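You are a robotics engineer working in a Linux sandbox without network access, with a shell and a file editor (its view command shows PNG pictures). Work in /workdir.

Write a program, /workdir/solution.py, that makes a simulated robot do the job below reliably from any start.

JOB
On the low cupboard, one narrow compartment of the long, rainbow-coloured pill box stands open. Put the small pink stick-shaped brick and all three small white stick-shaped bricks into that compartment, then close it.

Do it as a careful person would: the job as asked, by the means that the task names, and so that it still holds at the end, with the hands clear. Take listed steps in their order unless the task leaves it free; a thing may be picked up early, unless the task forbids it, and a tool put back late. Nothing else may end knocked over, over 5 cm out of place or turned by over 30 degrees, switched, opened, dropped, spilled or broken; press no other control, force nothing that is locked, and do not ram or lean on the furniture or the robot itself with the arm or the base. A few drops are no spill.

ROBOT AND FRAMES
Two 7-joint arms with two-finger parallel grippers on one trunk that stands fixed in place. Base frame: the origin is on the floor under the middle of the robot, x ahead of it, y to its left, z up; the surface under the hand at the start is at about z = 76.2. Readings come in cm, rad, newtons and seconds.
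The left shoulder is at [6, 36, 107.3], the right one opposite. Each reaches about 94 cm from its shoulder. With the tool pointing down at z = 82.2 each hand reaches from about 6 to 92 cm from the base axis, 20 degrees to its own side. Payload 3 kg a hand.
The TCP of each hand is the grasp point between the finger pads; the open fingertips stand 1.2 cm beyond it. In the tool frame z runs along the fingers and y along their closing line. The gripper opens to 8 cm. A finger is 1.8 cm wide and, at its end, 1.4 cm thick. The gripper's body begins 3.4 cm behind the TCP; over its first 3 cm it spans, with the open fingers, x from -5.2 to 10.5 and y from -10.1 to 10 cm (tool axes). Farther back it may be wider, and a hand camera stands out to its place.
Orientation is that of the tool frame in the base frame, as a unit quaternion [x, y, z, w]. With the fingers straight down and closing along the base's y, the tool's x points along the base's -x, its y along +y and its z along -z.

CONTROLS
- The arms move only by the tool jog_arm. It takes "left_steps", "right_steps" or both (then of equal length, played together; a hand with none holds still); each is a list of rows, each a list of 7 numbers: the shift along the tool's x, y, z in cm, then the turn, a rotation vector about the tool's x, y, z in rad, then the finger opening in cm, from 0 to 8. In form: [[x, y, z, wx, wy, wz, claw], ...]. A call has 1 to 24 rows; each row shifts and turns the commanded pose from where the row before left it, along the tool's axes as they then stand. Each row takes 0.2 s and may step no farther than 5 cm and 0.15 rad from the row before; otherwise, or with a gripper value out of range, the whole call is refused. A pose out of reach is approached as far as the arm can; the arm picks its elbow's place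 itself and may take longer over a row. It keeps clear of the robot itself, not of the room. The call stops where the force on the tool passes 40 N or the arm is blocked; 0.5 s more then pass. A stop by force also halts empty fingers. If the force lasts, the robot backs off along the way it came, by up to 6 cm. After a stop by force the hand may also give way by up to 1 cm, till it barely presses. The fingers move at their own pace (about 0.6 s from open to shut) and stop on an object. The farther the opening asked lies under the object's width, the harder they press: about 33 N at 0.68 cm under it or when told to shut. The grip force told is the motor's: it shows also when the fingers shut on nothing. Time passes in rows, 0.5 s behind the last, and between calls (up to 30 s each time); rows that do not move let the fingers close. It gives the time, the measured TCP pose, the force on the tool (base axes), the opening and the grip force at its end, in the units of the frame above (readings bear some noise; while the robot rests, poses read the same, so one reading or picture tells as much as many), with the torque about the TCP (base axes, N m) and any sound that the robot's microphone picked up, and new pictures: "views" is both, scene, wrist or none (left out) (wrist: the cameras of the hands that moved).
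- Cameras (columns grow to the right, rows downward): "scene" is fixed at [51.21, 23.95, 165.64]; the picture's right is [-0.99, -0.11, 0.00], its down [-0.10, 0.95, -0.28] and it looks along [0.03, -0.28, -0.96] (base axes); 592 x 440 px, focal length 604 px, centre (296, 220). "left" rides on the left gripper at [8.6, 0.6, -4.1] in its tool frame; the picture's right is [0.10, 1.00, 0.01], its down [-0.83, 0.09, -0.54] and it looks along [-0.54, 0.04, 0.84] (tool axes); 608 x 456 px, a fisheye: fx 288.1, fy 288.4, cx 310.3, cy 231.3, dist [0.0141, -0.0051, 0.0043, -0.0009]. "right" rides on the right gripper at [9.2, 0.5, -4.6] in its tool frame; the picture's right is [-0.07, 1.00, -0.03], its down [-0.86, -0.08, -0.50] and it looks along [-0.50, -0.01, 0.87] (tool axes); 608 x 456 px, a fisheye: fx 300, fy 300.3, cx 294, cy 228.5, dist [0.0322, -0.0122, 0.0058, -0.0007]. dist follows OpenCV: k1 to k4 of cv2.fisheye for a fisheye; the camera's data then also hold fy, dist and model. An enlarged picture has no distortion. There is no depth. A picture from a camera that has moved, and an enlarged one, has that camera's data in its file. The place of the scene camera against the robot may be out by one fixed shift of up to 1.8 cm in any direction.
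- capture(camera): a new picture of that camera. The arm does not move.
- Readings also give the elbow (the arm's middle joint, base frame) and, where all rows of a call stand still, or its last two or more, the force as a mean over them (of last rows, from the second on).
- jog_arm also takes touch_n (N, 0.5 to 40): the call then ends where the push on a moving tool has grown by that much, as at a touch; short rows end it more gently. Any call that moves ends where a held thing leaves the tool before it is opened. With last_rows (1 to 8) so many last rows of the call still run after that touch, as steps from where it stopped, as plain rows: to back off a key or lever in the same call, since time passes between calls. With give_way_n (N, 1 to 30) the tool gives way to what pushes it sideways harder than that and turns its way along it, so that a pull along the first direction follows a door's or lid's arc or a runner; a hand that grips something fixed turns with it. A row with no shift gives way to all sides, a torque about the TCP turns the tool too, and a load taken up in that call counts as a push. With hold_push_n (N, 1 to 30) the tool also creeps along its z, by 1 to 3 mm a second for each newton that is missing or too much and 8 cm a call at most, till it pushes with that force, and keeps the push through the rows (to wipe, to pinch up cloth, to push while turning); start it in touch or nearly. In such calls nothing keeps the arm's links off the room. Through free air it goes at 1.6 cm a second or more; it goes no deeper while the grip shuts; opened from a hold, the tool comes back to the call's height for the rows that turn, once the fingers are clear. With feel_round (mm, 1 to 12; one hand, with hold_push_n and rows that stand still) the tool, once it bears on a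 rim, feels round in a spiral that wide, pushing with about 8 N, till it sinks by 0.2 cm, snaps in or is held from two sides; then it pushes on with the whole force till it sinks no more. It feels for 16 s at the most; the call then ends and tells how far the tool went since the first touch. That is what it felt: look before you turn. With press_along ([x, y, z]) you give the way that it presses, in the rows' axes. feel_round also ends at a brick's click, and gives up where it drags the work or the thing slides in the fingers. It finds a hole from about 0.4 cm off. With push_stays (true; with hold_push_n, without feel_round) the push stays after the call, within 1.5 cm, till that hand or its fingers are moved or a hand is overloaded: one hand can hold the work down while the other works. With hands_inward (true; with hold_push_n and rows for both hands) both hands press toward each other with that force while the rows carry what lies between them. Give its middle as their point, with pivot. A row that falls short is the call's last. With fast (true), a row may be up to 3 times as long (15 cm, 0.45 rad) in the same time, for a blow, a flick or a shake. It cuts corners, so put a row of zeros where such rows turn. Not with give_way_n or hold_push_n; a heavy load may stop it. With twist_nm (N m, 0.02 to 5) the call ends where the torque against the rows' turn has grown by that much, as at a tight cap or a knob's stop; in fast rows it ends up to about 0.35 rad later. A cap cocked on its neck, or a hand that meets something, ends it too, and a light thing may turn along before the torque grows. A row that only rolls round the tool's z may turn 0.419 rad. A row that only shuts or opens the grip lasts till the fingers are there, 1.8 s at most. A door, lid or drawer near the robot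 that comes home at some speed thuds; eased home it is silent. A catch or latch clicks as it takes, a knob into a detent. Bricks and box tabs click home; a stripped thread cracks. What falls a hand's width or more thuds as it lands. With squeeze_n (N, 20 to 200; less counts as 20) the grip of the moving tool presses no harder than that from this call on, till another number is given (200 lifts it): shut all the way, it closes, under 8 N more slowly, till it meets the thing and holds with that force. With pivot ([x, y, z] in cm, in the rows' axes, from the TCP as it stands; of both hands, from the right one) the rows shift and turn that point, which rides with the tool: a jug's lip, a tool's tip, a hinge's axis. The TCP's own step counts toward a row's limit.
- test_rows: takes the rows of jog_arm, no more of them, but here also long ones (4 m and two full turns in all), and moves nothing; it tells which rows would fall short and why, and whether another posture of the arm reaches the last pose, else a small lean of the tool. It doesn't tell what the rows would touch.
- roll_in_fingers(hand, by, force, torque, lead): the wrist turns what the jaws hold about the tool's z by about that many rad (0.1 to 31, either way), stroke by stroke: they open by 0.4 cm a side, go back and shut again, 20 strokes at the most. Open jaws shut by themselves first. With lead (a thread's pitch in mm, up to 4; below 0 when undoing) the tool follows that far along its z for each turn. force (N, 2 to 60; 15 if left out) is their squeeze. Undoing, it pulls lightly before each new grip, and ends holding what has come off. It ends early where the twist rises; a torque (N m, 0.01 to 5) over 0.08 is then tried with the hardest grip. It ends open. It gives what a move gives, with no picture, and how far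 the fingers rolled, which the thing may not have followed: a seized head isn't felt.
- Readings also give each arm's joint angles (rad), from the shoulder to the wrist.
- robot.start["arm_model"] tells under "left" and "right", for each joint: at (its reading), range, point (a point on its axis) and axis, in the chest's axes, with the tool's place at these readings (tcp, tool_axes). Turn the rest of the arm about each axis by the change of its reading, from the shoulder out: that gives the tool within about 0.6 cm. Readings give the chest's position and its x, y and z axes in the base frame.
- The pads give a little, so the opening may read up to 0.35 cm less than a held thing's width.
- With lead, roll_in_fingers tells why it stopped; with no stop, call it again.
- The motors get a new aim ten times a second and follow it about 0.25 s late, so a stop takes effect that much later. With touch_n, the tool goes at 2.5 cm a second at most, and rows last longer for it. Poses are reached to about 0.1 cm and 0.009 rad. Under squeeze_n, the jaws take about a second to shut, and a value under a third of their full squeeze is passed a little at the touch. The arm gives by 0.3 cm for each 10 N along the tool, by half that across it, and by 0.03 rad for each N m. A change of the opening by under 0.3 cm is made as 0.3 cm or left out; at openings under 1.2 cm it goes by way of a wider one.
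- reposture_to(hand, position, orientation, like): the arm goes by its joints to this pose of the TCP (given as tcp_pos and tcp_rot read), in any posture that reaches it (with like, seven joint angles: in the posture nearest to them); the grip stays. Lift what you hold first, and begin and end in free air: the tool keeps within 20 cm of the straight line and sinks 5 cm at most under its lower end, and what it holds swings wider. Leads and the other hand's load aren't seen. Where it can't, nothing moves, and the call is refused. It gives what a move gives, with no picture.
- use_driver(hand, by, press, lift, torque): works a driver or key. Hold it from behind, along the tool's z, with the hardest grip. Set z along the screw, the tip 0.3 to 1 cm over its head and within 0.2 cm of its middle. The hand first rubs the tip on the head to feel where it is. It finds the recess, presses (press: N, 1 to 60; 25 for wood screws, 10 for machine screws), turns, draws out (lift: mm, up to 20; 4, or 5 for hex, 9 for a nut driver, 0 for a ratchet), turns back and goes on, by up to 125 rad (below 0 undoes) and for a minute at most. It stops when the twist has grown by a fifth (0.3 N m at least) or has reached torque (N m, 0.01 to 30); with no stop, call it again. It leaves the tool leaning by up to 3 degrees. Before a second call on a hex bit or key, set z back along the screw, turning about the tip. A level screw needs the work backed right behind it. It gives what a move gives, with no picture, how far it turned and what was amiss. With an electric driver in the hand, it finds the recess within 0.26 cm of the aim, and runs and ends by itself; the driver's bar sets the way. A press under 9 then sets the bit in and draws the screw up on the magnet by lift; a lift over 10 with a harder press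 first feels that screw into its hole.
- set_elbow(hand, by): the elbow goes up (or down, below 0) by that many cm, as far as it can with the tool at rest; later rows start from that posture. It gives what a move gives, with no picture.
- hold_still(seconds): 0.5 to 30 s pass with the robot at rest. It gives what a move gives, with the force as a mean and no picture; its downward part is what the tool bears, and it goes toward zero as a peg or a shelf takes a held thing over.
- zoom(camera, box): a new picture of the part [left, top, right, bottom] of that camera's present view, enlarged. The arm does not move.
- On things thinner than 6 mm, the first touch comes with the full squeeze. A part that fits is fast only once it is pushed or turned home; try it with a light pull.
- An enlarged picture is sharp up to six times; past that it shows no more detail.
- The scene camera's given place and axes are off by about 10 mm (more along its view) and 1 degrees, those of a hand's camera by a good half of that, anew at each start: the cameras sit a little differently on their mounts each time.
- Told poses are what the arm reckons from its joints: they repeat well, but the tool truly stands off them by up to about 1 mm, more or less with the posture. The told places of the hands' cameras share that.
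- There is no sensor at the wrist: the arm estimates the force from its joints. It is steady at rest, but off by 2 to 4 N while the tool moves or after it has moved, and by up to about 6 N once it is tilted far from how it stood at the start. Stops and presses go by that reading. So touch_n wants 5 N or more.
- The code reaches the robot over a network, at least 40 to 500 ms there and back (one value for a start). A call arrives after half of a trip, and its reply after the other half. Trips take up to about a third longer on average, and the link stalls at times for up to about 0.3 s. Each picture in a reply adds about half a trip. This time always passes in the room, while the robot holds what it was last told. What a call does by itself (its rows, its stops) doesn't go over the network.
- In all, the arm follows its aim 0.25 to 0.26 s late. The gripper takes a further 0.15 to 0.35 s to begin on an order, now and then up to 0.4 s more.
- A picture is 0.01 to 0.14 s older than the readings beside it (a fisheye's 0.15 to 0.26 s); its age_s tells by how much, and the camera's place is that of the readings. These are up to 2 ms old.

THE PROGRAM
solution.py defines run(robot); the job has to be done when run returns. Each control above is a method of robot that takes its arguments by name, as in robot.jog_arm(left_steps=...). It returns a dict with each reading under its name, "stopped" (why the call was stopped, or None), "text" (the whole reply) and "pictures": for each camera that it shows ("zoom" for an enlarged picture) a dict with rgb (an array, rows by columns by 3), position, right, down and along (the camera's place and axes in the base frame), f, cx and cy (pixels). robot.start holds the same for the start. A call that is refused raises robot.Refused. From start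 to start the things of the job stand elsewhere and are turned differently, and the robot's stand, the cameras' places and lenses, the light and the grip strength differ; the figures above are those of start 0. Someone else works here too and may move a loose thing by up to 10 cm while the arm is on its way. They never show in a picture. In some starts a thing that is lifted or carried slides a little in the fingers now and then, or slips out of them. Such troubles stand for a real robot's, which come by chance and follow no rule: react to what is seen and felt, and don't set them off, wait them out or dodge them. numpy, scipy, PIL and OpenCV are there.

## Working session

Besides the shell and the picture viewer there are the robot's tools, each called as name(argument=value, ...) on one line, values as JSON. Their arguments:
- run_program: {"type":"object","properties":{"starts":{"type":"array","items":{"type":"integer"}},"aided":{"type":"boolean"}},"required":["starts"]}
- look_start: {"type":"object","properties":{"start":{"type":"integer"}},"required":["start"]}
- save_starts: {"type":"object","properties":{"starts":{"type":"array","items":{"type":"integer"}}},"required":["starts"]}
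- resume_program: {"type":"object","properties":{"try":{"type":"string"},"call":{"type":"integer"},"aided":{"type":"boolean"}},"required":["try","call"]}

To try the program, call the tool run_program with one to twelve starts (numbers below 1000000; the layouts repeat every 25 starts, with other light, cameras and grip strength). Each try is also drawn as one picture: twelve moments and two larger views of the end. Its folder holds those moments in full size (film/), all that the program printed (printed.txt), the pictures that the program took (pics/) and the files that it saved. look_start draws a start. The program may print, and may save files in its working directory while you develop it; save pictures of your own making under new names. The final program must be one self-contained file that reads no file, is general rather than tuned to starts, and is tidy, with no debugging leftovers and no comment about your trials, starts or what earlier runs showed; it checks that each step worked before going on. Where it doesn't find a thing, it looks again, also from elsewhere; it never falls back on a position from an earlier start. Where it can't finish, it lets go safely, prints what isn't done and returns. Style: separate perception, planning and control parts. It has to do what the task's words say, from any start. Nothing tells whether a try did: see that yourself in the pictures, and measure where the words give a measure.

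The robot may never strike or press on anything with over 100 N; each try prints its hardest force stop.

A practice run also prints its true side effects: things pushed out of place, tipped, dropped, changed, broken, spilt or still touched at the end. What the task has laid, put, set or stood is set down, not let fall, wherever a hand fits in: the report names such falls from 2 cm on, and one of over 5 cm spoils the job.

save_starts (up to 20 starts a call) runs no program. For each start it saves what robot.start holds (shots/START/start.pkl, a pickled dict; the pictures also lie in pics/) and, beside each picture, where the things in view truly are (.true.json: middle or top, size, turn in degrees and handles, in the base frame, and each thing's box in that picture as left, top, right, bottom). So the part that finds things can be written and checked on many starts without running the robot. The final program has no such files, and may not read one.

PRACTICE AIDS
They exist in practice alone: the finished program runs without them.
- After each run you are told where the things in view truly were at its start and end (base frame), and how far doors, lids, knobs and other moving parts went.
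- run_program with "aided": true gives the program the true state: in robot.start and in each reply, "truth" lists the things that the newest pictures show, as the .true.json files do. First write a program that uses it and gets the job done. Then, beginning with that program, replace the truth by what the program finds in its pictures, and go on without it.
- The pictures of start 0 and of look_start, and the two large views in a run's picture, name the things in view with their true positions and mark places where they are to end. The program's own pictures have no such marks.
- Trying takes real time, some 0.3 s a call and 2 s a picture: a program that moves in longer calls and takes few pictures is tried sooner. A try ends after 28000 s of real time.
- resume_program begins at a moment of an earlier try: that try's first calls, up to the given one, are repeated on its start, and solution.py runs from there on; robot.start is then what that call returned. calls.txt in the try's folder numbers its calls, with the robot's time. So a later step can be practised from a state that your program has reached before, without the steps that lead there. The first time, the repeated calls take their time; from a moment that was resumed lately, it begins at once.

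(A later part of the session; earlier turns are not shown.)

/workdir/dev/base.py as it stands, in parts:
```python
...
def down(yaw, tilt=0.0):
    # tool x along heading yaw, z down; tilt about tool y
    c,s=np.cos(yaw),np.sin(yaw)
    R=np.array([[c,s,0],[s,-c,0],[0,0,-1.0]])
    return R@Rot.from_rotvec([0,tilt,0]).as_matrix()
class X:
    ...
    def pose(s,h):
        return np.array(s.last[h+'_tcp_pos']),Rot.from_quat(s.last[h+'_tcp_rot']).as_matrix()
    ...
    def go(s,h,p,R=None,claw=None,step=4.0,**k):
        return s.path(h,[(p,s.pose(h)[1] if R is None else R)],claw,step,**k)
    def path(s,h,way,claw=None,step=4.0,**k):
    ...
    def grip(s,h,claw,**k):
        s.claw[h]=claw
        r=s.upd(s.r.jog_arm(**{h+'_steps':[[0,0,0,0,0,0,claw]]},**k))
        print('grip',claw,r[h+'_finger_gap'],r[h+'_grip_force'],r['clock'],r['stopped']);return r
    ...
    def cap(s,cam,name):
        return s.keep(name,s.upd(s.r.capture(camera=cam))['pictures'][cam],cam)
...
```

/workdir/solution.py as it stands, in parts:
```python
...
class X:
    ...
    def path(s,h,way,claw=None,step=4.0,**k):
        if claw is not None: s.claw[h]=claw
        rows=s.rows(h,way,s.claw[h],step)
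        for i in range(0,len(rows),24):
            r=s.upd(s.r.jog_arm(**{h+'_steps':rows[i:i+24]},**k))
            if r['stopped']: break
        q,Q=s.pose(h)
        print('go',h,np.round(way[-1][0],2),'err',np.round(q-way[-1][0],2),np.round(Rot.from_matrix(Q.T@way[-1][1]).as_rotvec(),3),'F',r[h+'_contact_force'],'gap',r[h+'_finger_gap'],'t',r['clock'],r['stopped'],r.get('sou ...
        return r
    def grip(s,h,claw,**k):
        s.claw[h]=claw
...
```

run_program(starts=[0], aided=true)

```text
start 0: the program ran to its end; ended at 27 s after 33 calls; force stops 0; side effects: none; picture: runs/002_start0/film.png
truly, at the start (base frame, cm): four-stud brick middle [66.4, -11.5, 76.4], turned -98.0 degrees; parts box top [57.6, 9.8, 76.3], turned -70.0 degrees; four-stud brick middle [42.7, 20.3, 76.4], turned -117.0 degrees; four-stud brick middle [75.5, 3.1, 76.4], turned 163.0 degrees; four-stud brick middle [47.7, 13.1, 76.4], turned 96.0 degrees; flip middle [60.8, 11.0, 80.2], turned to 125.0 degrees (shut 0.0, open 125.0); lid middle [51.5, -16.9, 92.9], turned -130.0 degrees; glass storage jar middle [51.5, -16.9, 84.3], turned -130.0 degrees; kitchen scale middle [49.0, 42.0, 77.0], turned -92.0 degrees; kitchen scale tare button middle [40.2, 36.7, 78.1], slid to -0.0 (shut 0.0, open 0.2); square brick middle [65.5, 40.0, 76.8], turned 86.0 degrees; wide brick middle [66.0, 36.2, 76.8], turned 109.0 degrees; wide brick middle [65.0, 43.8, 76.8], turned 88.0 degrees; flip middle [54.8, 17.1, 78.6], turned to -0.0 degrees (shut 0.0, open 125.0); square brick middle [67.8, 40.0, 76.8], turned 84.0 degrees; three-stud brick middle [68.5, 36.5, 76.8], turned 82.0 degrees
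truly, at the end (base frame, cm): four-stud brick middle [66.4, -11.5, 76.4], turned -98.0 degrees; parts box top [57.6, 9.8, 76.3], turned -70.0 degrees; four-stud brick middle [42.7, 20.3, 76.4], turned -117.0 degrees; four-stud brick middle [75.5, 3.1, 76.4], turned 163.0 degrees; four-stud brick middle [57.6, 10.0, 76.8], turned -173.0 degrees; flip middle [60.8, 11.0, 80.2], turned to 125.0 degrees (shut 0.0, open 125.0); flip middle [56.6, 12.2, 78.6], turned to -0.0 degrees (shut 0.0, open 125.0); flip middle [58.4, 7.3, 78.6], turned to -0.0 degrees (shut 0.0, open 125.0); lid middle [51.5, -16.9, 92.9], turned -130.0 degrees; pill box middle [57.6, 9.8, 77.2], turned -70.0 degrees; flip middle [55.7, 14.7, 78.6], turned to -0.0 degrees (shut 0.0, open 125.0); flip middle [59.3, 4.9, 78.6], turned to -0.0 degrees (shut 0.0, open 125.0); brick roof slab middle [68.4, 9.8, 76.4], turned -102.0 degrees; flip middle [54.8, 17.1, 78.6], turned to -0.0 degrees (shut 0.0, open 125.0); flip middle [60.2, 2.5, 78.6], turned to -0.0 degrees (shut 0.0, open 125.0); closed brick ring middle [69.3, 25.7, 76.4], turned -34.0 degrees
truly, parts that move: flip turns from 0 (shut) to 125 (open) degrees: 125 at the start, 125 to 125 on the way, 125 at the end; kitchen scale tare button slides from 0 (shut) to 2 (open) mm: -0 at the start, -0 to -0 on the way, -0 at the end; flip turns from 0 (shut) to 125 (open) degrees: -0 at the start, -0 to -0 on the way, -0 at the end; flip turns from 0 (shut) to 125 (open) degrees: -0 at the start, -0 to -0 on the way, -0 at the end; flip turns from 0 (shut) to 125 (open) degrees: -0 at the start, -0 to -0 on the way, -0 at the end; flip turns from 0 (shut) to 125 (open) degrees: -0 at the start, -0 to -0 on the way, -0 at the end; flip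 turns from 0 (shut) to 125 (open) degrees: -0 at the start, -0 to -0 on the way, -0 at the end; flip turns from 0 (shut) to 125 (open) degrees: -0 at the start, -0 to -0 on the way, -0 at the end
59
left_grip_force: 22.6
left_joint angles: [0.438, 0.538, 0.03, 2.1, -0.031, 0.504, 0.84]
left_elbow: [26.89, 25.9, 130.18]
right_tcp_pos: [51.28, -17.55, 101.68]
right_tcp_rot: [0.0, 1.0, 0.0, 0.001]
right_contact_force: [0.0, -2.7, -0.9]
right_torque: [0.23, 0.11, -0.11]
right_finger_gap: 8.01
right_grip_force: 0.0
right_joint angles: [0.286, -0.11, 0.099, 2.346, 0.014, 0.904, 0.375]
right_elbow: [10.3, -33.89, 139.6]
left joints allow a turn about the tool's z of: [5.061, -1.92]
chest position: [-0.0, -0.0, 107.29]
chest axes: [[1.0, 0.0, 0.0], [0.0, 1.0, 0.0], [0.0, 0.0, 1.0]]
stopped in row 10 (left hand): the force on the tool changed by as much as was asked; the commanded pose now lies on the row's line, as far along as the tool got
go left [57.6   9.8  80.14] err [0.03 0.01 0.01] [-0.     0.002 -0.001] F [-1.0, 0.6, -0.1] gap 0.59 t 23.9 None None
grip 1.3 1.29 0.1 25.2 None
clock: 25.2
left_tcp_pos: [57.63, 9.81, 80.14]
left_tcp_rot: [-0.173, 0.985, 0.0, 0.001]
left_contact_force: [-1.1, 0.6, -0.1]
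left_mean force: [-1.04, 0.6, -0.14]
left_torque: [-0.05, -0.18, -0.05]
left_finger_gap: 1.29
left_grip_force: 0.1
left_joint angles: [0.438, 0.532, 0.03, 2.101, -0.031, 0.508, 0.838]
left_elbow: [26.79, 26.0, 130.32]
right_tcp_pos: [51.28, -17.55, 101.68]
right_tcp_rot: [0.0, 1.0, 0.0, 0.001]
right_contact_force: [0.0, -2.6, -0.9]
right_mean force: [0.01, -2.66, -0.95]
right_torque: [0.22, 0.11, -0.11]
right_finger_gap: 8.01
right_grip_force: 0.0
right_joint angles: [0.286, -0.11, 0.099, 2.346, 0.014, 0.904, 0.375]
right_elbow: [10.3, -33.89, 139.6]
left joints allow a turn about the tool's z of: [5.061, -1.92]
chest position: [-0.0, -0.0, 107.29]
chest axes: [[1.0, 0.0, 0.0], [0.0, 1.0, 0.0], [0.0, 0.0, 1.0]]
go left [62.3  11.51 84.3 ] err [-0.07  0.02 -0.07] [-0.     0.002 -0.003] F [-2.2, -1.0, 0.0] gap 7.99 t 26.7 None None
[{'name': 'four-stud brick', 'centre': [66.4, -11.5, 76.4], 'size': [2.8, 0.7, 0.6], 'yaw': -98.0, 'tilt': 0, 'foot_top_z': [76.1, 76.7]}, {'name': 'parts box', 'top': [57.6, 9.8, 76.3], 'size': [1.8, 3.2], 'yaw': -70.0}, {'name': 'four-stud brick', 'centre': [42.7, 20.3, 76.4], 'size': [2.8, 0.7, 0.6], 'yaw': -117.0, 'tilt': 0, 'foot_top_z': [76.1, 76.7]}, {'name': 'four-stud brick', 'centre': [75.5, 3.1, 76.4], 'size': [2.8, 0.7, 0.6], 'yaw': 163.0, 'tilt': 0, 'foot_top_z': [76.1, 76.7]}, {'name': 'four-stud brick', 'centre': [57.6, 10.0, 76.8], 'size': [2.8, 0.7, 0.6], 'yaw': -173.0, 'tilt': 0, 'foot_top_z': [76.5, 77.1]}]
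```

```bash
cd /workdir; ls runs/* runs/002_start0/*/; cat runs/002_start0/calls.txt | cut -c1-150 | head -8; grep -v -E '^(left|right|chest|clock)' runs/002_start0/printed.txt | cut -c1-700
```

```text
runs/002_start0:
calls.txt
film
film.png
p001_sq.pkl
p002_half.pkl
p003_high.pkl
p004_highz.pkl
p005_hightilt.pkl
p006_highturn.pkl
p007_hover.pkl
p008_hoverz.pkl
p009_low.pkl
p010_grip.pkl
p011_gripscene.pkl
p012_lift.pkl
p013_liftz.pkl
p014_overbox.pkl
p015_overboxz.pkl
p016_atbox.pkl
p017_released.pkl
p018_lookin.pkl
pics
printed.txt
solution.py

runs/002_start0/film/:
00_0s.png
01_0s.png
02_5s.png
03_5s.png
04_10s.png
05_10s.png
06_16s.png
07_16s.png
08_23s.png
09_23s.png
10_27s.png
11_27s.png

runs/002_start0/pics/:
000_left.json
000_left.png
000_right.json
000_right.png
000_scene.json
000_scene.png
001_zoom.json
001_zoom.png
002_zoom.json
002_zoom.png
003_zoom.json
003_zoom.png
005_left.json
005_left.png
006_zoom.json
006_zoom.png
008_left.json
008_left.png
011_left.json
011_left.png
014_left.json
014_left.png
015_zoom.json
015_zoom.png
017_left.json
017_left.png
022_left.json
022_left.png
023_zoom.json
023_zoom.png
025_left.json
025_left.png
026_zoom.json
026_zoom.png
028_left.json
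028_left.png
029_zoom.json
029_zoom.png
033_zoom.json
033_zoom.png
035_zoom.json
035_zoom.png
037_left.json
037_left.png
1 0.1 s zoom
2 0.1 s zoom
3 0.2 s zoom
4 2.7 s jog_arm
5 2.8 s capture
6 2.9 s zoom
7 5.0 s jog_arm
8 5.0 s capture
/workdir/runs/002_start0 <class 'list'>
5.92 times; it has an f, cx and cy of its own dict_keys(['stopped', 'text', '5.92 times; it has an f, cx and cy of its own', 'truth', 'pictures']) {'position': array([ 51.21,  23.95, 165.64]), 'right': array([-0.9943, -0.1063,  0.    ]), 'down': array([-0.102 ,  0.9544, -0.2805]), 'along': array([ 0.0298, -0.2789, -0.9599]), 'f': 3578.3, 'cx': 491.4, 'cy': -212.2, 'age_s': 0.037, 'rgb': (440, 592, 3)} 0.4888012409210205
go left [52.  15.  98.1] err [ 0.    0.09 -0.02] [0. 0. 0.] F [-1.3, 1.0, -0.2] gap 8.01 t 2.7 None None
dict_keys(['stopped', 'text', 'clock', 'left_tcp_pos', 'left_tcp_rot', 'left_contact_force', 'left_torque', 'left_finger_gap', 'left_grip_force', 'left_joint angles', 'left_elbow', 'right_tcp_pos', 'right_tcp_rot', 'right_contact_force', 'right_torque', 'right_finger_gap', 'right_grip_force', 'right_joint angles', 'right_elbow', "left joints allow a turn about the tool's z of", 'chest position', 'chest axes', 'truth', 'pictures'])
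{'position': array([ 43.48,  15.74, 102.14]), 'right': array([-0.0981,  0.9952, -0.0119]), 'down': array([0.8348, 0.0888, 0.5434]), 'along': array([ 0.5417,  0.0433, -0.8393]), 'f': 417.3, 'cx': 325.0, 'cy': 504.5, 'age_s': 0.238, 'rgb': (608, 608, 3)}
go left [58.  10.  98.1] err [-0.07 -0.1  -0.05] [0.004 0.001 0.001] F [-0.6, 0.4, 0.7] gap 8.01 t 5.0 None None
go left [58.  12.  96.1] err [-0.07  0.    0.04] [ 0.006  0.008 -0.001] F [-0.9, 0.3, 0.6] gap 8.01 t 8.0 None None
go left [47.7 13.1 82.1] err [0.03 0.07 0.03] [-0.007 -0.01   0.006] F [-1.9, -0.5, -0.2] gap 2.48 t 10.4 None None
go left [47.7 13.1 78.1] err [ 0.09 -0.03  0.05] [ 0.003  0.006 -0.004] F [-2.0, -0.6, -0.3] gap 2.48 t 11.5 None None
go left [47.7 13.1 76.6] err [ 0.04 -0.04  0.79] [-0.     0.006 -0.001] F [-0.7, 0.7, 0.2] gap 2.48 t 13.8 stopped in row 8 (left hand): the force on the tool changed by as much as was asked; the commanded pose now lies on the row's line, as far along as the tool got None
stopped in row 8 (left hand): the force on the tool changed by as much as was asked; the commanded pose now lies on the row's line, as far along as the tool got
go left [47.74 13.06 77.69] err [-0.01 -0.01 -0.07] [ 0.    -0.003 -0.003] F [-0.7, 0.9, -1.6] gap 2.48 t 14.5 None None
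grip 0 0.59 22.4 16.3 None
go left [47.7 13.1 81.1] err [-0.05  0.03 -0.04] [ 0.    -0.003  0.008] F [-0.5, 0.0, -1.4] gap 0.59 t 17.1 None None
264.87879535872094 387.70137090314836
go left [57.6  9.8 81.1] err [ 0.08 -0.09 -0.01] [ 0.001 -0.004 -0.005] F [-1.7, -0.2, 0.7] gap 0.59 t 20.4 None None
go left [57.6  9.8 79.1] err [0.   0.   0.84] [-0.     0.002 -0.001] F [-1.0, 0.4, 1.4] gap 0.59 t 23.2 stopped in row 10 (left hand): the force on the tool changed by as much as was asked; the commanded pose now lies on the row's line, as far along as the tool got None
stopped in row 10 (left hand): the force on the tool changed by as much as was asked; the commanded pose now lies on the row's line, as far along as the tool got
go left [57.6   9.8  80.14] err [0.03 0.01 0.01] [-0.     0.002 -0.001] F [-1.0, 0.6, -0.1] gap 0.59 t 23.9 None None
grip 1.3 1.29 0.1 25.2 None
go left [62.3  11.51 84.3 ] err [-0.07  0.02 -0.07] [-0.     0.002 -0.003] F [-2.2, -1.0, 0.0] gap 7.99 t 26.7 None None
[{'name': 'four-stud brick', 'centre': [66.4, -11.5, 76.4], 'size': [2.8, 0.7, 0.6], 'yaw': -98.0, 'tilt': 0, 'foot_top_z': [76.1, 76.7]}, {'name': 'parts box', 'top': [57.6, 9.8, 76.3], 'size': [1.8, 3.2], 'yaw': -70.0}, {'name': 'four-stud brick', 'centre': [42.7, 20.3, 76.4], 'size': [2.8, 0.7, 0.6], 'yaw': -117.0, 'tilt': 0, 'foot_top_z': [76.1, 76.7]}, {'name': 'four-stud brick', 'centre': [75.5, 3.1, 76.4], 'size': [2.8, 0.7, 0.6], 'yaw': 163.0, 'tilt': 0, 'foot_top_z': [76.1, 76.7]}, {'name': 'four-stud brick', 'centre': [57.6, 10.0, 76.8], 'size': [2.8, 0.7, 0.6], 'yaw': -173.0, 'tilt': 0, 'foot_top_z': [76.5, 77.1]}]
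```

View /workdir/runs/002_start0/film.png

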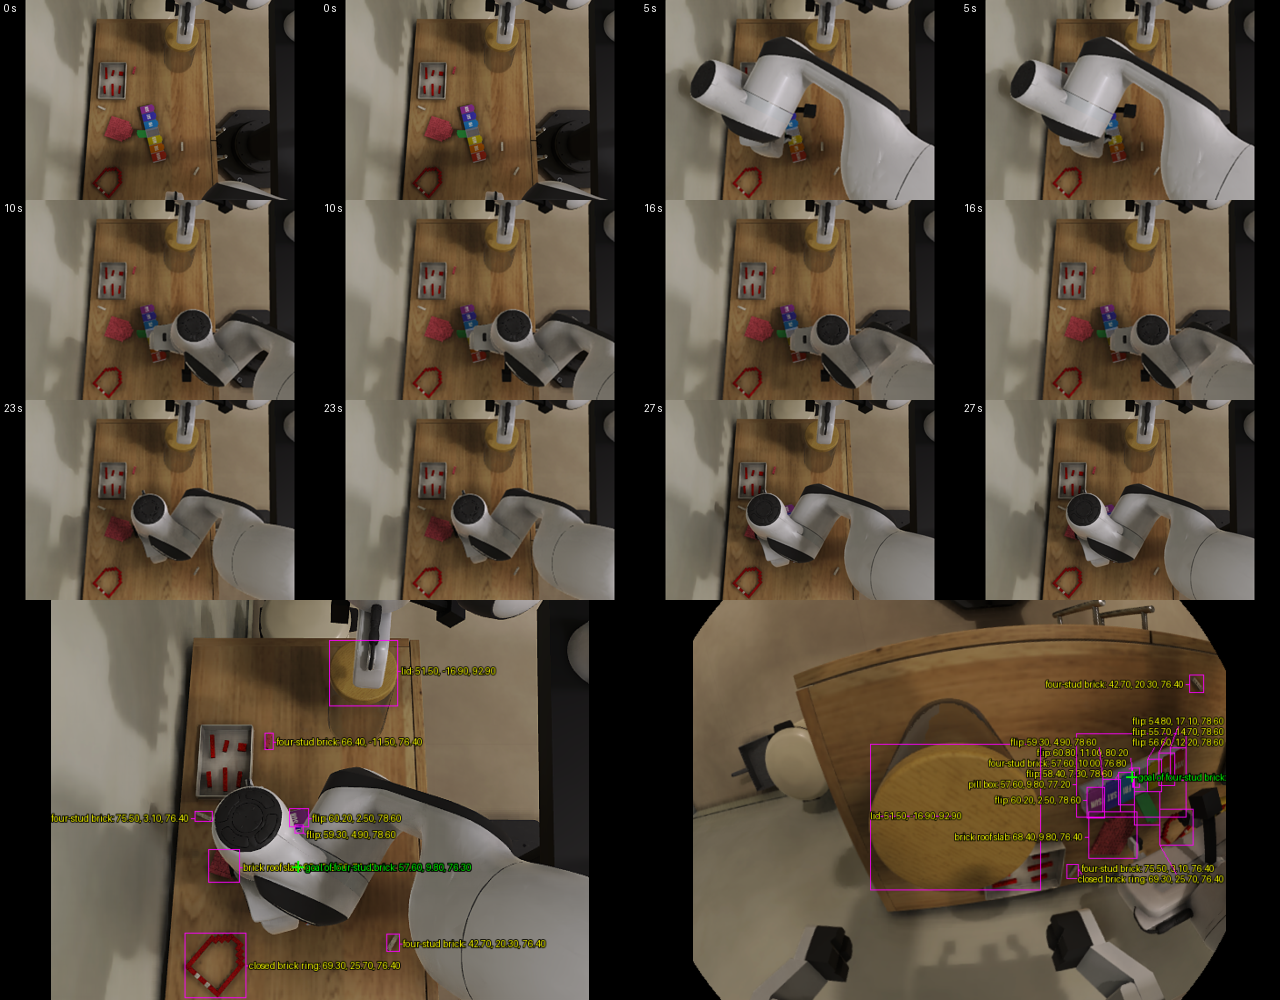

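```bash
cd /workdir; cat > dev/mont.py <<'E'
import sys,cv2,numpy as np,glob,pickle,os
# usage: mont.py out cols size files...
out,cols,S=sys.argv[1],int(sys.argv[2]),int(sys.argv[3])
ims=[]
for f in sys.argv[4:]:
    im=pickle.load(open(f,'rb'))['rgb'][...,::-1].copy() if f.endswith('pkl') else cv2.imread(f)
    k=S/max(im.shape[:2]); im=cv2.resize(im,None,fx=k,fy=k,interpolation=cv2.INTER_AREA if k<1 else cv2.INTER_CUBIC)
    cv2.putText(im,os.path.basename(f)[:-4],(3,14),0,0.5,(0,255,0),1); ims.append(im)
rows=[]
for i in range(0,len(ims),cols):
    r=ims[i:i+cols]; H=max(x.shape[0] for x in r); o=np.zeros((H,S*cols,3),np.uint8)
    for j,x in enumerate(r): o[:x.shape[0],j*S:j*S+x.shape[1]]=x[:,:S]
    rows.append(o)
cv2.imwrite(out,np.vstack(rows))
E
cd runs/002_start0; python3 ../../dev/mont.py ../../tmp/a.png 4 480 pics/001_zoom.png p001* p003* p004* p005* p007* p008* p010* p013* p015* p017* p018*; for f in pics/*zoom.json; do cat $f | cut -c140-; python3 -c "import cv2;print(cv2.imread('${f%.json}.png').shape)"; done
```

```text
9], "f": 3578.3, "cx": 491.4, "cy": -212.2, "age_s": 0.037}
(440, 592, 3)
9], "f": 949.8, "cx": 321.1, "cy": 141.4, "age_s": 0.04}
(440, 592, 3)
9], "f": 1208.9, "cx": 312.0, "cy": 0.0, "age_s": 0.054}
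(440, 592, 3)
93], "f": 417.3, "cx": 325.0, "cy": 504.5, "age_s": 0.238}
(608, 608, 3)
53], "f": 624.3, "cx": 304.6, "cy": 151.7, "age_s": 0.236}
(608, 608, 3)
9], "f": 3578.3, "cx": 112.5, "cy": -377.9, "age_s": 0.075}
(440, 592, 3)
, "f": 1011.8, "cx": 510.2, "cy": -269.2, "age_s": 0.237}
(608, 608, 3)
"f": 554.1, "cx": 436.2, "cy": 32.1, "age_s": 0.238}
(608, 608, 3)
 "f": 554.1, "cx": 436.2, "cy": 32.1, "age_s": 0.235}
(608, 608, 3)
, "f": 554.1, "cx": 436.2, "cy": 32.1, "age_s": 0.226}
(608, 608, 3)
```

View /workdir/tmp/a.png

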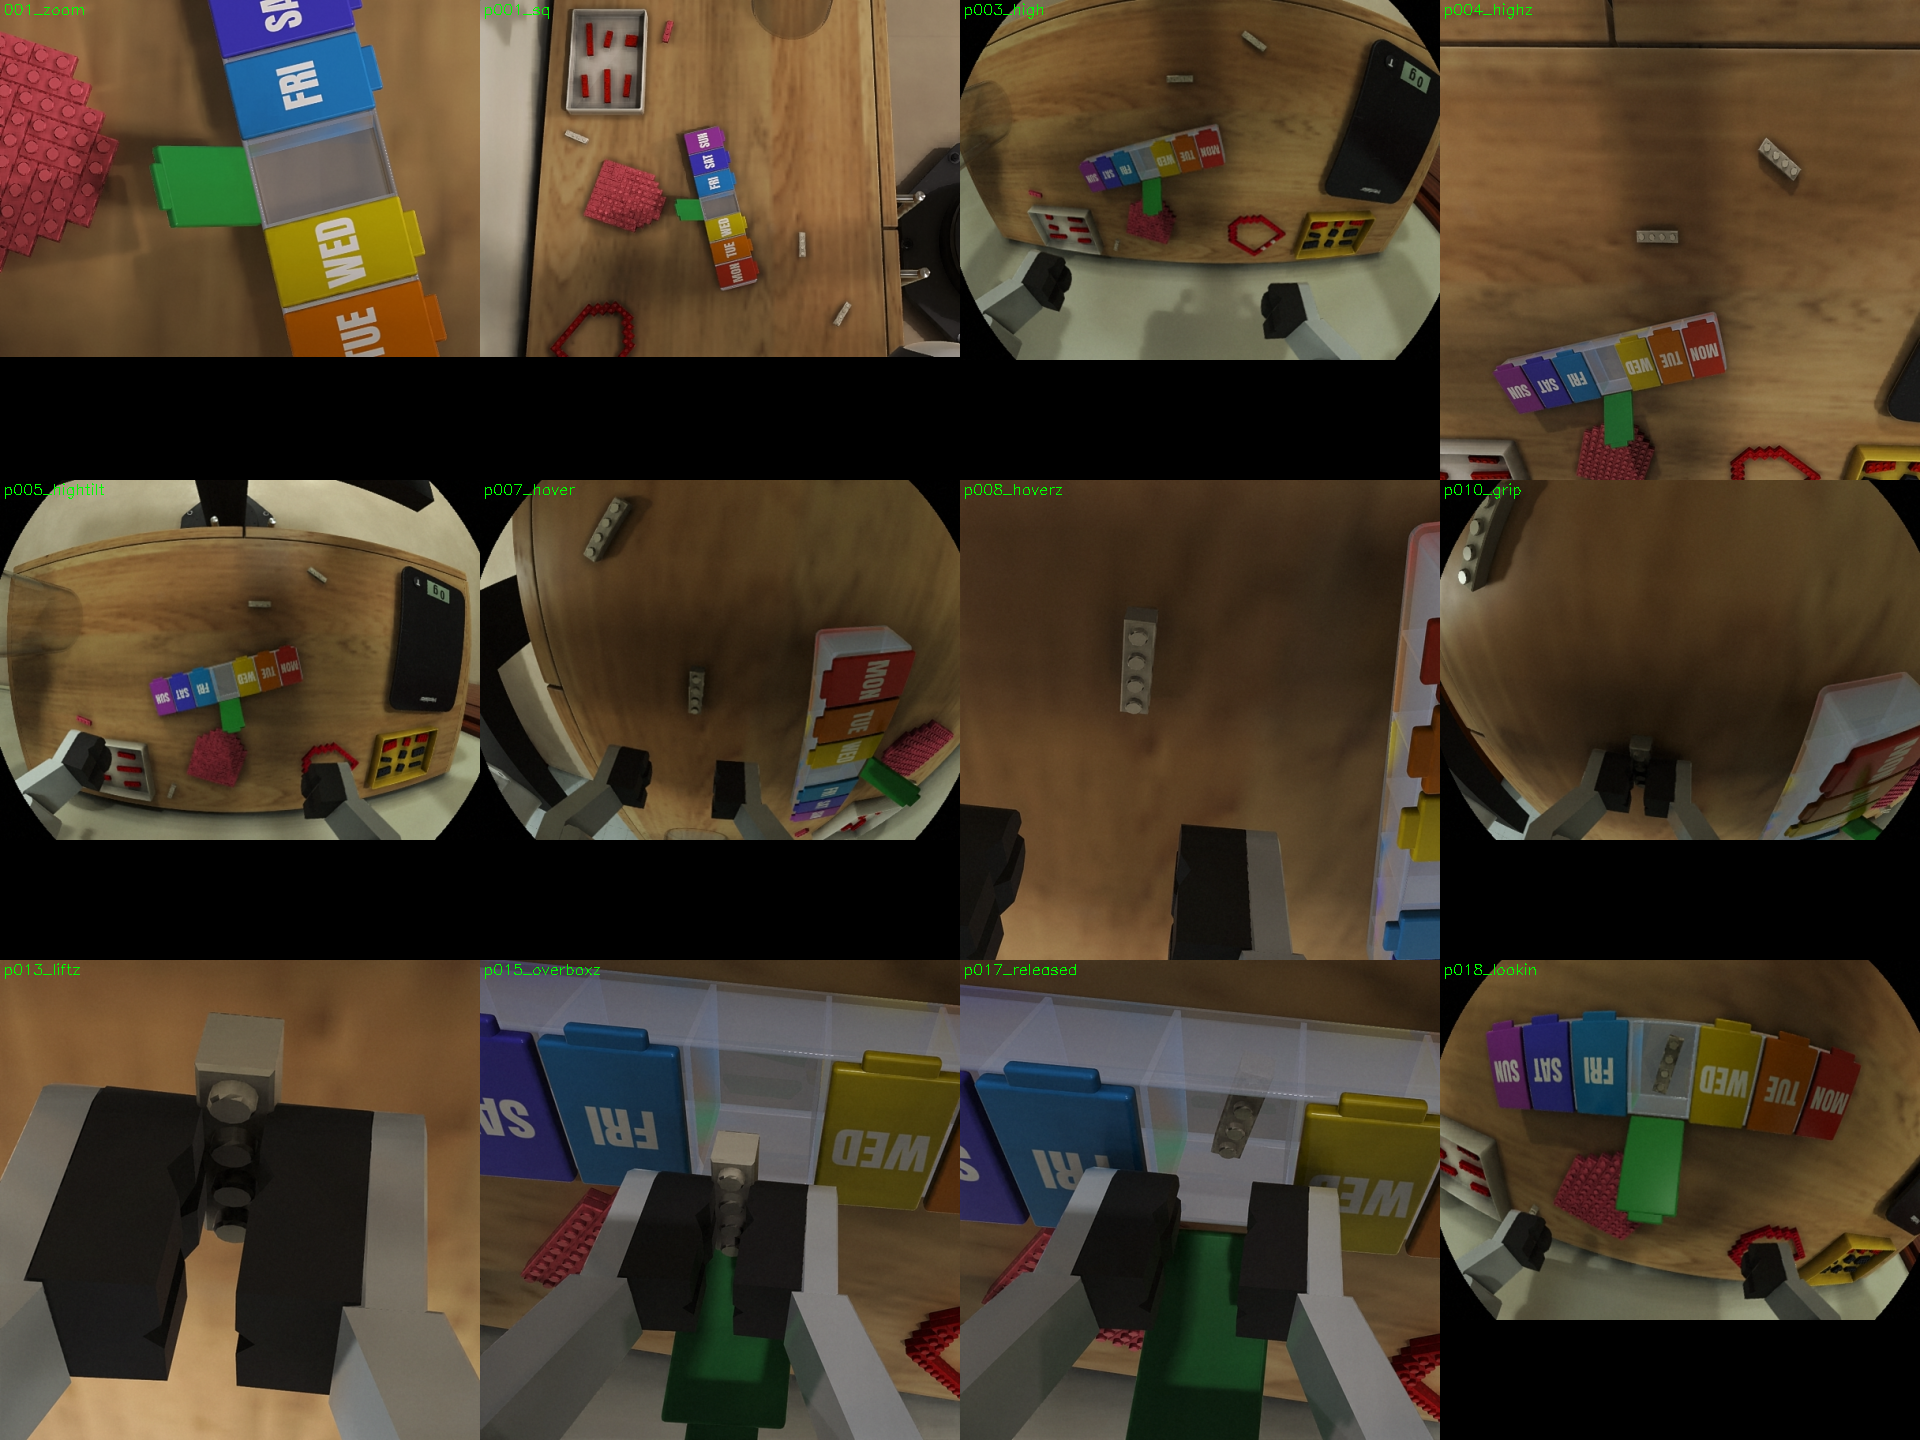

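```bash
cd /workdir; cat dev/base.py > solution.py; cat >> solution.py <<'E'
def wrap(a): return (a+np.pi)%(2*np.pi)-np.pi
def run(robot):
    import io,contextlib
    x=X(robot)
    T=x.truth
    box=[t for t in T if t['name']=='parts box'][0]
    br=[t for t in T if t['name']=='four-stud brick'][:4]
    B=np.array(box['top']); by=np.radians(box['yaw']); z0=br[0]['foot_top_z'][0]
    h='right' if B[1]<0 else 'left'
    ex=np.array([np.cos(by),np.sin(by),0]); ey=np.array([-np.sin(by),np.cos(by),0]); ez=np.array([0,0,1.])
    O=np.array([B[0],B[1],z0])
    log=[]
    def state(tag):
        T=x.truth
        bx=[t for t in T if t['name']=='parts box'][0]
        log.append(f"{tag} box {np.round(np.array(bx['top'])-B,1)} {bx['yaw']-box['yaw']} lid {[t['now'] for t in T if t['name']=='flip' and abs((np.array(t['pivot'])-bx['top'])@ex)<1]} "+
          str([(np.round([(t['centre']-O)@e for e in(ex,ey,ez)],2).tolist(),round((t['yaw']-box['yaw'])%180-90),t['tilt'],round(t['foot_top_z'][1]-z0,1)) for t in T if t['name']=='four-stud brick' and np.linalg.norm(t['centre']-O)<4 and tag[0]!='l']))
    zt=None;zb=None
    with contextlib.redirect_stdout(open('moves.txt','w')):
      for b,off in zip(br,(-0.75,0.75,0,0)):
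        c=np.array(b['centre']); yaw=np.radians(b['yaw'])
        yaw=min((yaw,yaw+np.pi),key=lambda a:abs(wrap(a-np.pi)))
        R=down(yaw)
        x.go(h,[c[0],c[1],z0+10],R,claw=2.0)
        x.go(h,[c[0],c[1],z0+1.8],R)
        if zt is None:
            x.go(h,[c[0],c[1],z0+0.5],R,step=0.08,touch_n=5); zt=x.pose(h)[0][2]; log.append(f'table {zt-z0}')
        x.go(h,[c[0],c[1],zt+0.25],R)
        r=x.grip(h,0,squeeze_n=20); log.append(f"grip at {x.pose(h)[0][2]-zt:.2f} {r[h+'_finger_gap']}")
        py=min((by+np.pi/2,by-np.pi/2),key=lambda a:abs(wrap(a-np.pi))); R2=down(py)
        P=O+ex*off
        x.path(h,[([c[0],c[1],z0+9],R),(P+9*ez,R2),(P+4.3*ez,R2)])
        if zb is None:
            x.go(h,P+3*ez,R2,step=0.08,touch_n=5); zb=x.pose(h)[0][2]; log.append(f'rim {zb-zt}')
        x.go(h,[P[0],P[1],zb+0.1],R2); state('held')
        r=x.grip(h,1.3); state('drop'); log.append(str([l for l in r['text'].split('\n') if not l.startswith(('left','right','chest','clock'))]))
        x.go(h,P+9*ez,R2)
      x.go(h,O+8*ez-R2[:,0]*4,R2,claw=3);x.cap(h,'in')
      H=O+2.1*ey+2.4*ez
      x.path(h,[(O+9.5*ez,R2),(O+9.5*ez+6.3*ey,R2),(O+6.3*ez+6.3*ey,R2)],claw=0)
      for y in (5,4,3): 
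        r=x.go(h,O+6.3*ez+y*ey,R2,step=0.4); state(f"lid y {y} F {r[h+'_contact_force']}")
      for a in (70,50,30,15):
        a=np.radians(a)
        r=x.go(h,H+3.3*(-np.cos(a)*ey+np.sin(a)*ez)+0.9*ey+1.4*ez,R2,step=0.4); state(f"lid a {a:.2f} F {r[h+'_contact_force']}")
      x.go(h,O-1.0*ey+4.8*ez,R2)
      for f in (5,5,5,8):
        r=x.go(h,O-1.0*ey+2.5*ez,R2,step=0.08,touch_n=f); state(f"lid press z {x.pose(h)[0][2]-zb:.2f} F {r[h+'_contact_force']}"); log.append(str([l[:80] for l in r['text'].split('\n') if not l.startswith(('left','right','chest','clock','stopped'))]))
      x.go(h,O+8*ez-R2[:,0]*4,R2,claw=3);x.cap(h,'shut'); state('end')
    print('\n'.join(log))
E
```

```text
(no output)
```

run_program(starts=[14,5], aided=true)

```text
start 14: the program ran to its end; ended at 191 s after 71 calls; force stops 0; side effects: parts box was pushed out of place; picture: runs/003_start14/film.png
truly, at the start (base frame, cm): four-stud brick middle [60.6, 11.2, 75.6], turned 169.0 degrees; parts box top [74.9, -5.7, 75.5], turned -70.0 degrees; four-stud brick middle [60.6, -3.2, 75.6], turned -88.0 degrees; four-stud brick middle [54.8, 2.4, 75.6], turned 83.0 degrees; four-stud brick middle [57.2, -1.6, 75.6], turned 135.0 degrees; flip middle [78.1, -4.5, 79.4], turned to 125.0 degrees (shut 0.0, open 125.0); wide brick middle [56.3, 27.8, 76.0], turned 149.0 degrees; closed brick ring middle [64.5, 17.7, 75.6], turned 7.0 degrees; three-stud brick middle [58.1, 29.7, 76.0], turned 121.0 degrees; square brick middle [53.5, 30.5, 76.0], turned 126.0 degrees; wide brick middle [59.7, 31.3, 76.0], turned 142.0 degrees; square brick middle [55.3, 32.0, 76.0], turned 124.0 degrees; sorting tray middle [55.4, 32.2, 76.4], turned 135.0 degrees;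 square brick middle [57.0, 33.9, 76.0], turned 122.0 degrees; wide brick middle [50.7, 33.1, 76.0], turned 128.0 degrees; wide brick middle [52.7, 34.9, 76.0], turned 139.0 degrees
truly, at the end (base frame, cm): four-stud brick middle [60.6, 11.2, 75.6], turned 169.0 degrees; parts box top [68.6, -7.8, 75.5], turned -75.0 degrees; four-stud brick middle [60.6, -3.2, 75.6], turned -88.0 degrees; four-stud brick middle [54.8, 2.4, 75.6], turned 83.0 degrees; four-stud brick middle [57.2, -1.6, 75.6], turned 135.0 degrees; flip middle [71.9, -7.0, 79.4], turned to 125.0 degrees (shut 0.0, open 125.0); four-stud brick middle [85.4, 0.0, 76.0], turned 132.0 degrees; flip middle [67.8, -5.4, 77.8], turned to -0.0 degrees (shut 0.0, open 125.0); flip middle [69.2, -10.4, 77.8], turned to -0.0 degrees (shut 0.0, open 125.0); six-stud brick middle [87.0, 1.7, 76.0], turned 139.0 degrees; pill box middle [68.6, -7.8, 76.4], turned -75.0 degrees; flip middle [67.1, -2.8, 77.8], turned to -0.0 degrees (shut 0.0, open 125.0); square brick middle [89.4, -4.3, 76.0], turned 130.0 degrees; flip middle [69.8, -12.9, 77.8], turned to -0.0 degrees (shut 0.0, open 125.0); sorting tray middle [89.2, -0.4, 76.4], turned 135.0 degrees; flip middle [66.5, -0.3, 77.8], turned to -0.0 degrees (shut 0.0, open 125.0)
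truly, parts that move: flip turns from 0 (shut) to 125 (open) degrees: 125 at the start, 125 to 125 on the way, 125 at the end; flip turns from 0 (shut) to 125 (open) degrees: 125 at the start, 125 to 125 on the way, 125 at the end; flip turns from 0 (shut) to 125 (open) degrees: -0 at the start, -0 to -0 on the way, -0 at the end; flip turns from 0 (shut) to 125 (open) degrees: -0 at the start, -0 to -0 on the way, -0 at the end; flip turns from 0 (shut) to 125 (open) degrees: -0 at the start, -0 to -0 on the way, -0 at the end; flip turns from 0 (shut) to 125 (open) degrees: -0 at the start, -0 to -0 on the way, -0 at the end; flip turns from 0 (shut) to 125 (open) degrees: -0 at the start, -0 to -0 on the way, -0 at the end; kitchen scale tare button slides from 0 (shut) to 2 (open) mm: -0 at the start, -0 to -0 on the way, -0 at the end
table 14.189999999999998
grip at 0.00 0.0
rim -10.36999999999999
held box [0.2 0.  0. ] 0.0 lid [125.0] []
drop box [0.2 0.  0. ] 0.0 lid [125.0] []
[]
grip at 0.24 0.0
held box [0.2 0.  0. ] 0.0 lid [125.0] []
drop box [0.2 0.  0. ] 0.0 lid [125.0] []
[]
grip at 0.25 0.04
held box [0.2 0.  0. ] 0.0 lid [125.0] []
drop box [0.2 0.  0. ] 0.0 lid [125.0] []
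[]
grip at 0.29 0.0
held box [0.2 0.  0. ] 0.0 lid [125.0] []
drop box [0.2 0.  0. ] 0.0 lid [125.0] []
[]
lid y 5 F [4.0, 2.4, 13.2] box [0.2 0.  0.1] 0.0 lid [125.0] []
lid y 4 F [11.7, 4.3, 23.7] box [-0.4 -0.2  0. ] 0.0 lid [125.0] []
lid y 3 F [0.0, 0.2, 1.3] box [-5.2 -1.7  1.3] -3.0 lid [125.0] []
lid a 1.22 F [-0.4, 1.5, -0.3] box [-5.7 -1.9  0. ] -3.0 lid [124.5] []
lid a 0.87 F [1.0, -0.9, 1.3] box [-5.7 -1.9  0. ] -3.0 lid [124.5] []
lid a 0.52 F [0.5, -1.4, 0.1] box [-5.7 -1.9  0. ] -3.0 lid [124.5] []
lid a 0.26 F [-0.2, 0.7, 1.0] box [-5.7 -1.9  0. ] -3.0 lid [124.5] []
lid press z -0.99 F [0.3, -0.1, 0.8] box [-6.  -2.1  0. ] -4.0 lid [121.6] []
[]
lid press z -1.16 F [0.7, 1.4, 3.8] box [-6.3 -2.1  0. ] -5.0 lid [125.0] []
[]
lid press z -1.15 F [2.1, -0.8, 6.9] box [-6.3 -2.1  0. ] -5.0 lid [125.0] []
[]
lid press z -1.16 F [3.8, -0.1, 9.5] box [-6.3 -2.1  0. ] -5.0 lid [125.0] []
[]
end box [-6.3 -2.1  0. ] -5.0 lid [125.0] []

start 5: the program ran to its end; ended at 159 s after 64 calls; force stops 0; side effects: none; picture: runs/003_start5/film.png
truly, at the start (base frame, cm): four-stud brick middle [61.0, -18.2, 75.3], turned -44.0 degrees; parts box top [58.5, 1.8, 75.2], turned 77.0 degrees; four-stud brick middle [53.1, -9.4, 75.3], turned -156.0 degrees; four-stud brick middle [67.3, -5.2, 75.3], turned -107.0 degrees; four-stud brick middle [62.3, -7.6, 75.3], turned 133.0 degrees; flip middle [55.2, 2.6, 79.1], turned to 125.0 degrees (shut 0.0, open 125.0); wide brick middle [62.6, 21.9, 75.7], turned 147.0 degrees; flip middle [56.8, -5.8, 77.4], turned to -0.0 degrees (shut 0.0, open 125.0); three-stud brick middle [64.5, 23.6, 75.7], turned 119.0 degrees; square brick middle [59.9, 24.6, 75.7], turned 123.0 degrees; square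 brick middle [61.8, 26.0, 75.7], turned 121.0 degrees; flip middle [60.4, 9.3, 77.4], turned to -0.0 degrees (shut 0.0, open 125.0); wide brick middle [66.1, 25.2, 75.7], turned 140.0 degrees; sorting tray middle [61.8, 26.3, 76.1], turned 133.0 degrees; square brick middle [63.6, 28.0, 75.7], turned 120.0 degrees; wide brick middle [57.2, 27.3, 75.7], turned 126.0 degrees
truly, at the end (base frame, cm): four-stud brick middle [61.0, -18.2, 75.3], turned -44.0 degrees; parts box top [58.6, 1.8, 75.2], turned 77.0 degrees; four-stud brick middle [53.1, -9.4, 75.3], turned -156.0 degrees; four-stud brick middle [67.3, -5.2, 75.3], turned -107.0 degrees; four-stud brick middle [62.3, -7.6, 75.3], turned 133.0 degrees; flip middle [58.7, 1.8, 77.4], turned to -0.0 degrees (shut 0.0, open 125.0); flip middle [58.1, -0.8, 77.4], turned to -0.0 degrees (shut 0.0, open 125.0); flip middle [59.3, 4.3, 77.4], turned to -0.0 degrees (shut 0.0, open 125.0); pill box middle [58.6, 1.8, 76.1], turned 77.0 degrees; flip middle [57.5, -3.3, 77.4], turned to -0.0 degrees (shut 0.0, open 125.0); flip middle [59.9, 6.8, 77.4], turned to -0.0 degrees (shut 0.0, open 125.0); flip middle [56.9, -5.8, 77.4], turned to -0.0 degrees (shut 0.0, open 125.0); flip middle [60.5, 9.4, 77.4], turned to -0.0 degrees (shut 0.0, open 125.0); closed brick ring middle [75.1, 12.0, 75.3], turned -79.0 degrees; kitchen scale tare button middle [43.5, 6.1, 76.9], slid to -0.0 (shut 0.0, open 0.2); wide brick middle [62.6, 21.9, 75.7], turned 147.0 degrees
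truly, parts that move: flip turns from 0 (shut) to 125 (open) degrees: 125 at the start, 125 to 125 on the way, 125 at the end; flip turns from 0 (shut) to 125 (open) degrees: -0 at the start, -0 to -0 on the way, -0 at the end; flip turns from 0 (shut) to 125 (open) degrees: -0 at the start, -0 to -0 on the way, -0 at the end; flip turns from 0 (shut) to 125 (open) degrees: -0 at the start, -0 to -0 on the way, -0 at the end; flip turns from 0 (shut) to 125 (open) degrees: -0 at the start, -0 to -0 on the way, -0 at the end; flip turns from 0 (shut) to 125 (open) degrees: -0 at the start, -0 to -0 on the way, -0 at the end; flip turns from 0 (shut) to 125 (open) degrees: -0 at the start, -0 to -0 on the way, -0 at the end; kitchen scale tare button slides from 0 (shut) to 2 (open) mm: -0 at the start, -0 to -0 on the way, -0 at the end
table 10.040000000000006
grip at 0.00 0.0
rim -6.200000000000003
held box [0. 0. 0.] 0.0 lid [125.0] []
drop box [0. 0. 0.] 0.0 lid [125.0] []
[]
grip at 0.24 0.0
held box [0. 0. 0.] 0.0 lid [125.0] []
drop box [0. 0. 0.] 0.0 lid [125.0] []
[]
grip at 0.17 0.0
held box [0. 0. 0.] 0.0 lid [125.0] []
drop box [0. 0. 0.] 0.0 lid [125.0] []
[]
grip at 0.25 0.0
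held box [0. 0. 0.] 0.0 lid [125.0] []
drop box [0. 0. 0.] 0.0 lid [125.0] []
[]
lid y 5 F [-2.5, 0.4, 1.0] box [0.1 0.  0. ] 0.0 lid [114.6] []
lid y 4 F [-2.7, -0.1, 0.5] box [0.1 0.  0. ] 0.0 lid [100.7] []
lid y 3 F [-1.7, -0.4, 1.3] box [0.1 0.  0. ] 0.0 lid [88.3] []
lid a 1.22 F [-1.1, -0.1, 1.5] box [0.1 0.  0. ] 0.0 lid [68.0] []
lid a 0.87 F [-0.6, -0.5, 2.3] box [0.1 0.  0. ] 0.0 lid [49.1] []
lid a 0.52 F [0.5, -0.2, 2.2] box [0.1 0.  0. ] 0.0 lid [29.2] []
lid a 0.26 F [0.2, -0.5, 1.7] box [0.1 0.  0. ] 0.0 lid [15.4] []
lid press z -0.05 F [-0.7, -1.3, 2.3] box [0.1 0.  0. ] 0.0 lid [-0.0] []
[]
lid press z -0.05 F [-0.7, -1.2, 2.3] box [0.1 0.  0. ] 0.0 lid [-0.0] []
[]
lid press z -0.05 F [-0.3, -1.4, 2.3] box [0.1 0.  0. ] 0.0 lid [-0.0] []
[]
lid press z -0.04 F [-0.2, -1.2, 2.1] box [0.1 0.  0. ] 0.0 lid [-0.0] []
[]
end box [0.1 0.  0. ] 0.0 lid [-0.0] []
```

```bash
cd /workdir; head -7 runs/003_start14/moves.txt | cut -c1-330; echo; head -4 runs/003_start5/moves.txt| cut -c1-330; echo; tail -16 runs/003_start14/moves.txt | head -7 | cut -c1-250;  tail -6 runs/003_start5/moves.txt | cut -c1-150
```

```text
go right [60.6 11.2 85.3] err [-2.04 -6.24  4.87] [-0.004 -0.002  0.042] F [-0.4, 1.1, 0.2] gap 1.95 t 2.2 None None
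go right [60.6 11.2 77.1] err [-2.07 -6.27 13.06] [0.    0.    0.044] F [-0.8, -0.9, -0.3] gap 1.95 t 3.2 None None
go right [60.6 11.2 75.8] err [-1.94 -6.04 13.69] [0.    0.    0.042] F [-0.4, 0.0, 0.3] gap 1.95 t 51.4 None None
go right [60.6  11.2  89.74] err [-1.94 -6.05 -0.25] [0.    0.    0.042] F [-0.5, 0.0, 0.2] gap 1.95 t 52.3 None None
grip 0 0.0 26.6 54.0 None
go right [74.64 -5.   79.6 ] err [-15.98  10.15   9.89] [ 0.     0.    -0.499] F [-0.4, 0.0, 0.2] gap 0.0 t 54.9 None None
go right [74.64 -5.   78.3 ] err [-0.77  0.19  0.82] [ 0.002  0.    -0.04 ] F [0.2, -0.3, 3.4] gap 0.0 t 116.9 stopped in row 4 (right hand): the force on the tool changed by as much as was asked; the commanded pose now lies on the row's line, as far along as the tool got None

go left [ 61.  -18.2  85. ] err [0.13 4.82 2.8 ] [-0.002  0.001  0.095] F [-0.6, -1.2, -0.7] gap 1.97 t 4.8 None None
go left [ 61.  -18.2  76.8] err [0.14 3.73 8.23] [0.004 0.    0.072] F [-0.5, -0.1, 0.3] gap 1.97 t 6.9 None None
go left [ 61.  -18.2  75.5] err [0.13 3.72 9.54] [0.003 0.001 0.072] F [-0.4, -0.2, 0.5] gap 1.97 t 37.2 None None
go left [ 61.   -18.2   85.29] err [ 0.13  3.72 -0.25] [0.003 0.001 0.072] F [-0.4, -0.2, 0.4] gap 1.97 t 38.1 None None

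go right [74.9 -5.7 84.3] err [-0.01  0.06 -0.01] [0.001 0.004 0.001] F [0.8, 0.7, 0.4] gap 1.29 t 162.2 None None
go right [78.66 -4.33 83.3 ] err [-0.03  0.    0.07] [0.001 0.004 0.001] F [-0.6, -0.3, 1.1] gap 3.0 t 163.3 None None
go right [80.82 -3.55 81.6 ] err [-0.9  -0.33  3.13] [ 0.001 -0.004  0.001] F [-1.0, 1.2, -0.2] gap 0.0 t 165.3 None None
go right [79.6  -3.99 81.6 ] err [0.31 0.08 0.97] [0.003 0.009 0.001] F [4.0, 2.4, 13.2] gap 0.0 t 167.6 None None
go right [78.66 -4.33 81.6 ] err [0.41 0.14 1.  ] [ 0.001  0.018 -0.001] F [11.7, 4.3, 23.7] gap 0.0 t 169.2 None None
go right [77.72 -4.67 81.6 ] err [-0.75 -0.27 -1.94] [-0.006 -0.023 -0.001] F [0.0, 0.2, 1.3] gap 0.0 t 170.9 None None
go right [76.66 -5.06 82.2 ] err [ 0.11 -0.04  0.05] [ 0.007 -0.003 -0.001] F [-0.4, 1.5, -0.3] gap 0.0 t 173.0 None None
go left [59.47  1.58 79.8 ] err [-0.02  0.06  0.  ] [0.    0.    0.004] F [-1.3, -0.1, 0.7] gap 0.0 t 147.9 None None
go left [59.47  1.58 77.5 ] err [-0.05  0.06  1.29] [ 0.     0.    -0.006] F [-0.7, -1.3, 2.3] gap 0.0 t 152.0 stopped in row 16 (left hand): the forc
go left [59.47  1.58 77.5 ] err [-0.05  0.07  1.29] [ 0.     0.    -0.006] F [-0.7, -1.2, 2.3] gap 0.0 t 153.5 stopped in row 4 (left hand): the force
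go left [59.47  1.58 77.5 ] err [-0.05  0.06  1.29] [ 0.     0.    -0.006] F [-0.3, -1.4, 2.3] gap 0.0 t 155.1 stopped in row 4 (left hand): the force
go left [59.47  1.58 77.5 ] err [-0.06  0.07  1.3 ] [ 0.     0.    -0.006] F [-0.2, -1.2, 2.1] gap 0.0 t 157.0 stopped in row 6 (left hand): the force
go left [62.4  0.9 83. ] err [ 0.06 -0.03  0.01] [-0.    -0.002  0.002] F [-0.2, -0.8, 1.2] gap 2.99 t 158.2 None None
```

```bash
cd /workdir; python3 - <<'E'
s=open('solution.py').read()
s=s.replace("""      for b,off in zip(br""","""      o='left' if h=='right' else 'right'; sg=1 if o=='left' else -1
      x.go(o,[30,sg*48,108],down(np.pi+sg*0.5))
      for b,off in zip(br""")
s=s.replace("state('held')","").replace("for f in (5,5,5,8)","for f in (5,10)")
s=s.replace("""        q,Q=s.pose(h)
""","""        q,Q=s.pose(h)
        print([l for l in r['text'].split('\\n') if not l.startswith(('left','right','chest','clock'))])
""")
s=s.replace("""state(f"lid y {y} F {r[h+'_contact_force']}")""","").replace("""state(f"lid a {a:.2f} F {r[h+'_contact_force']}")""","")
open('solution.py','w').write(s)
E
```

```text
(no output)
```

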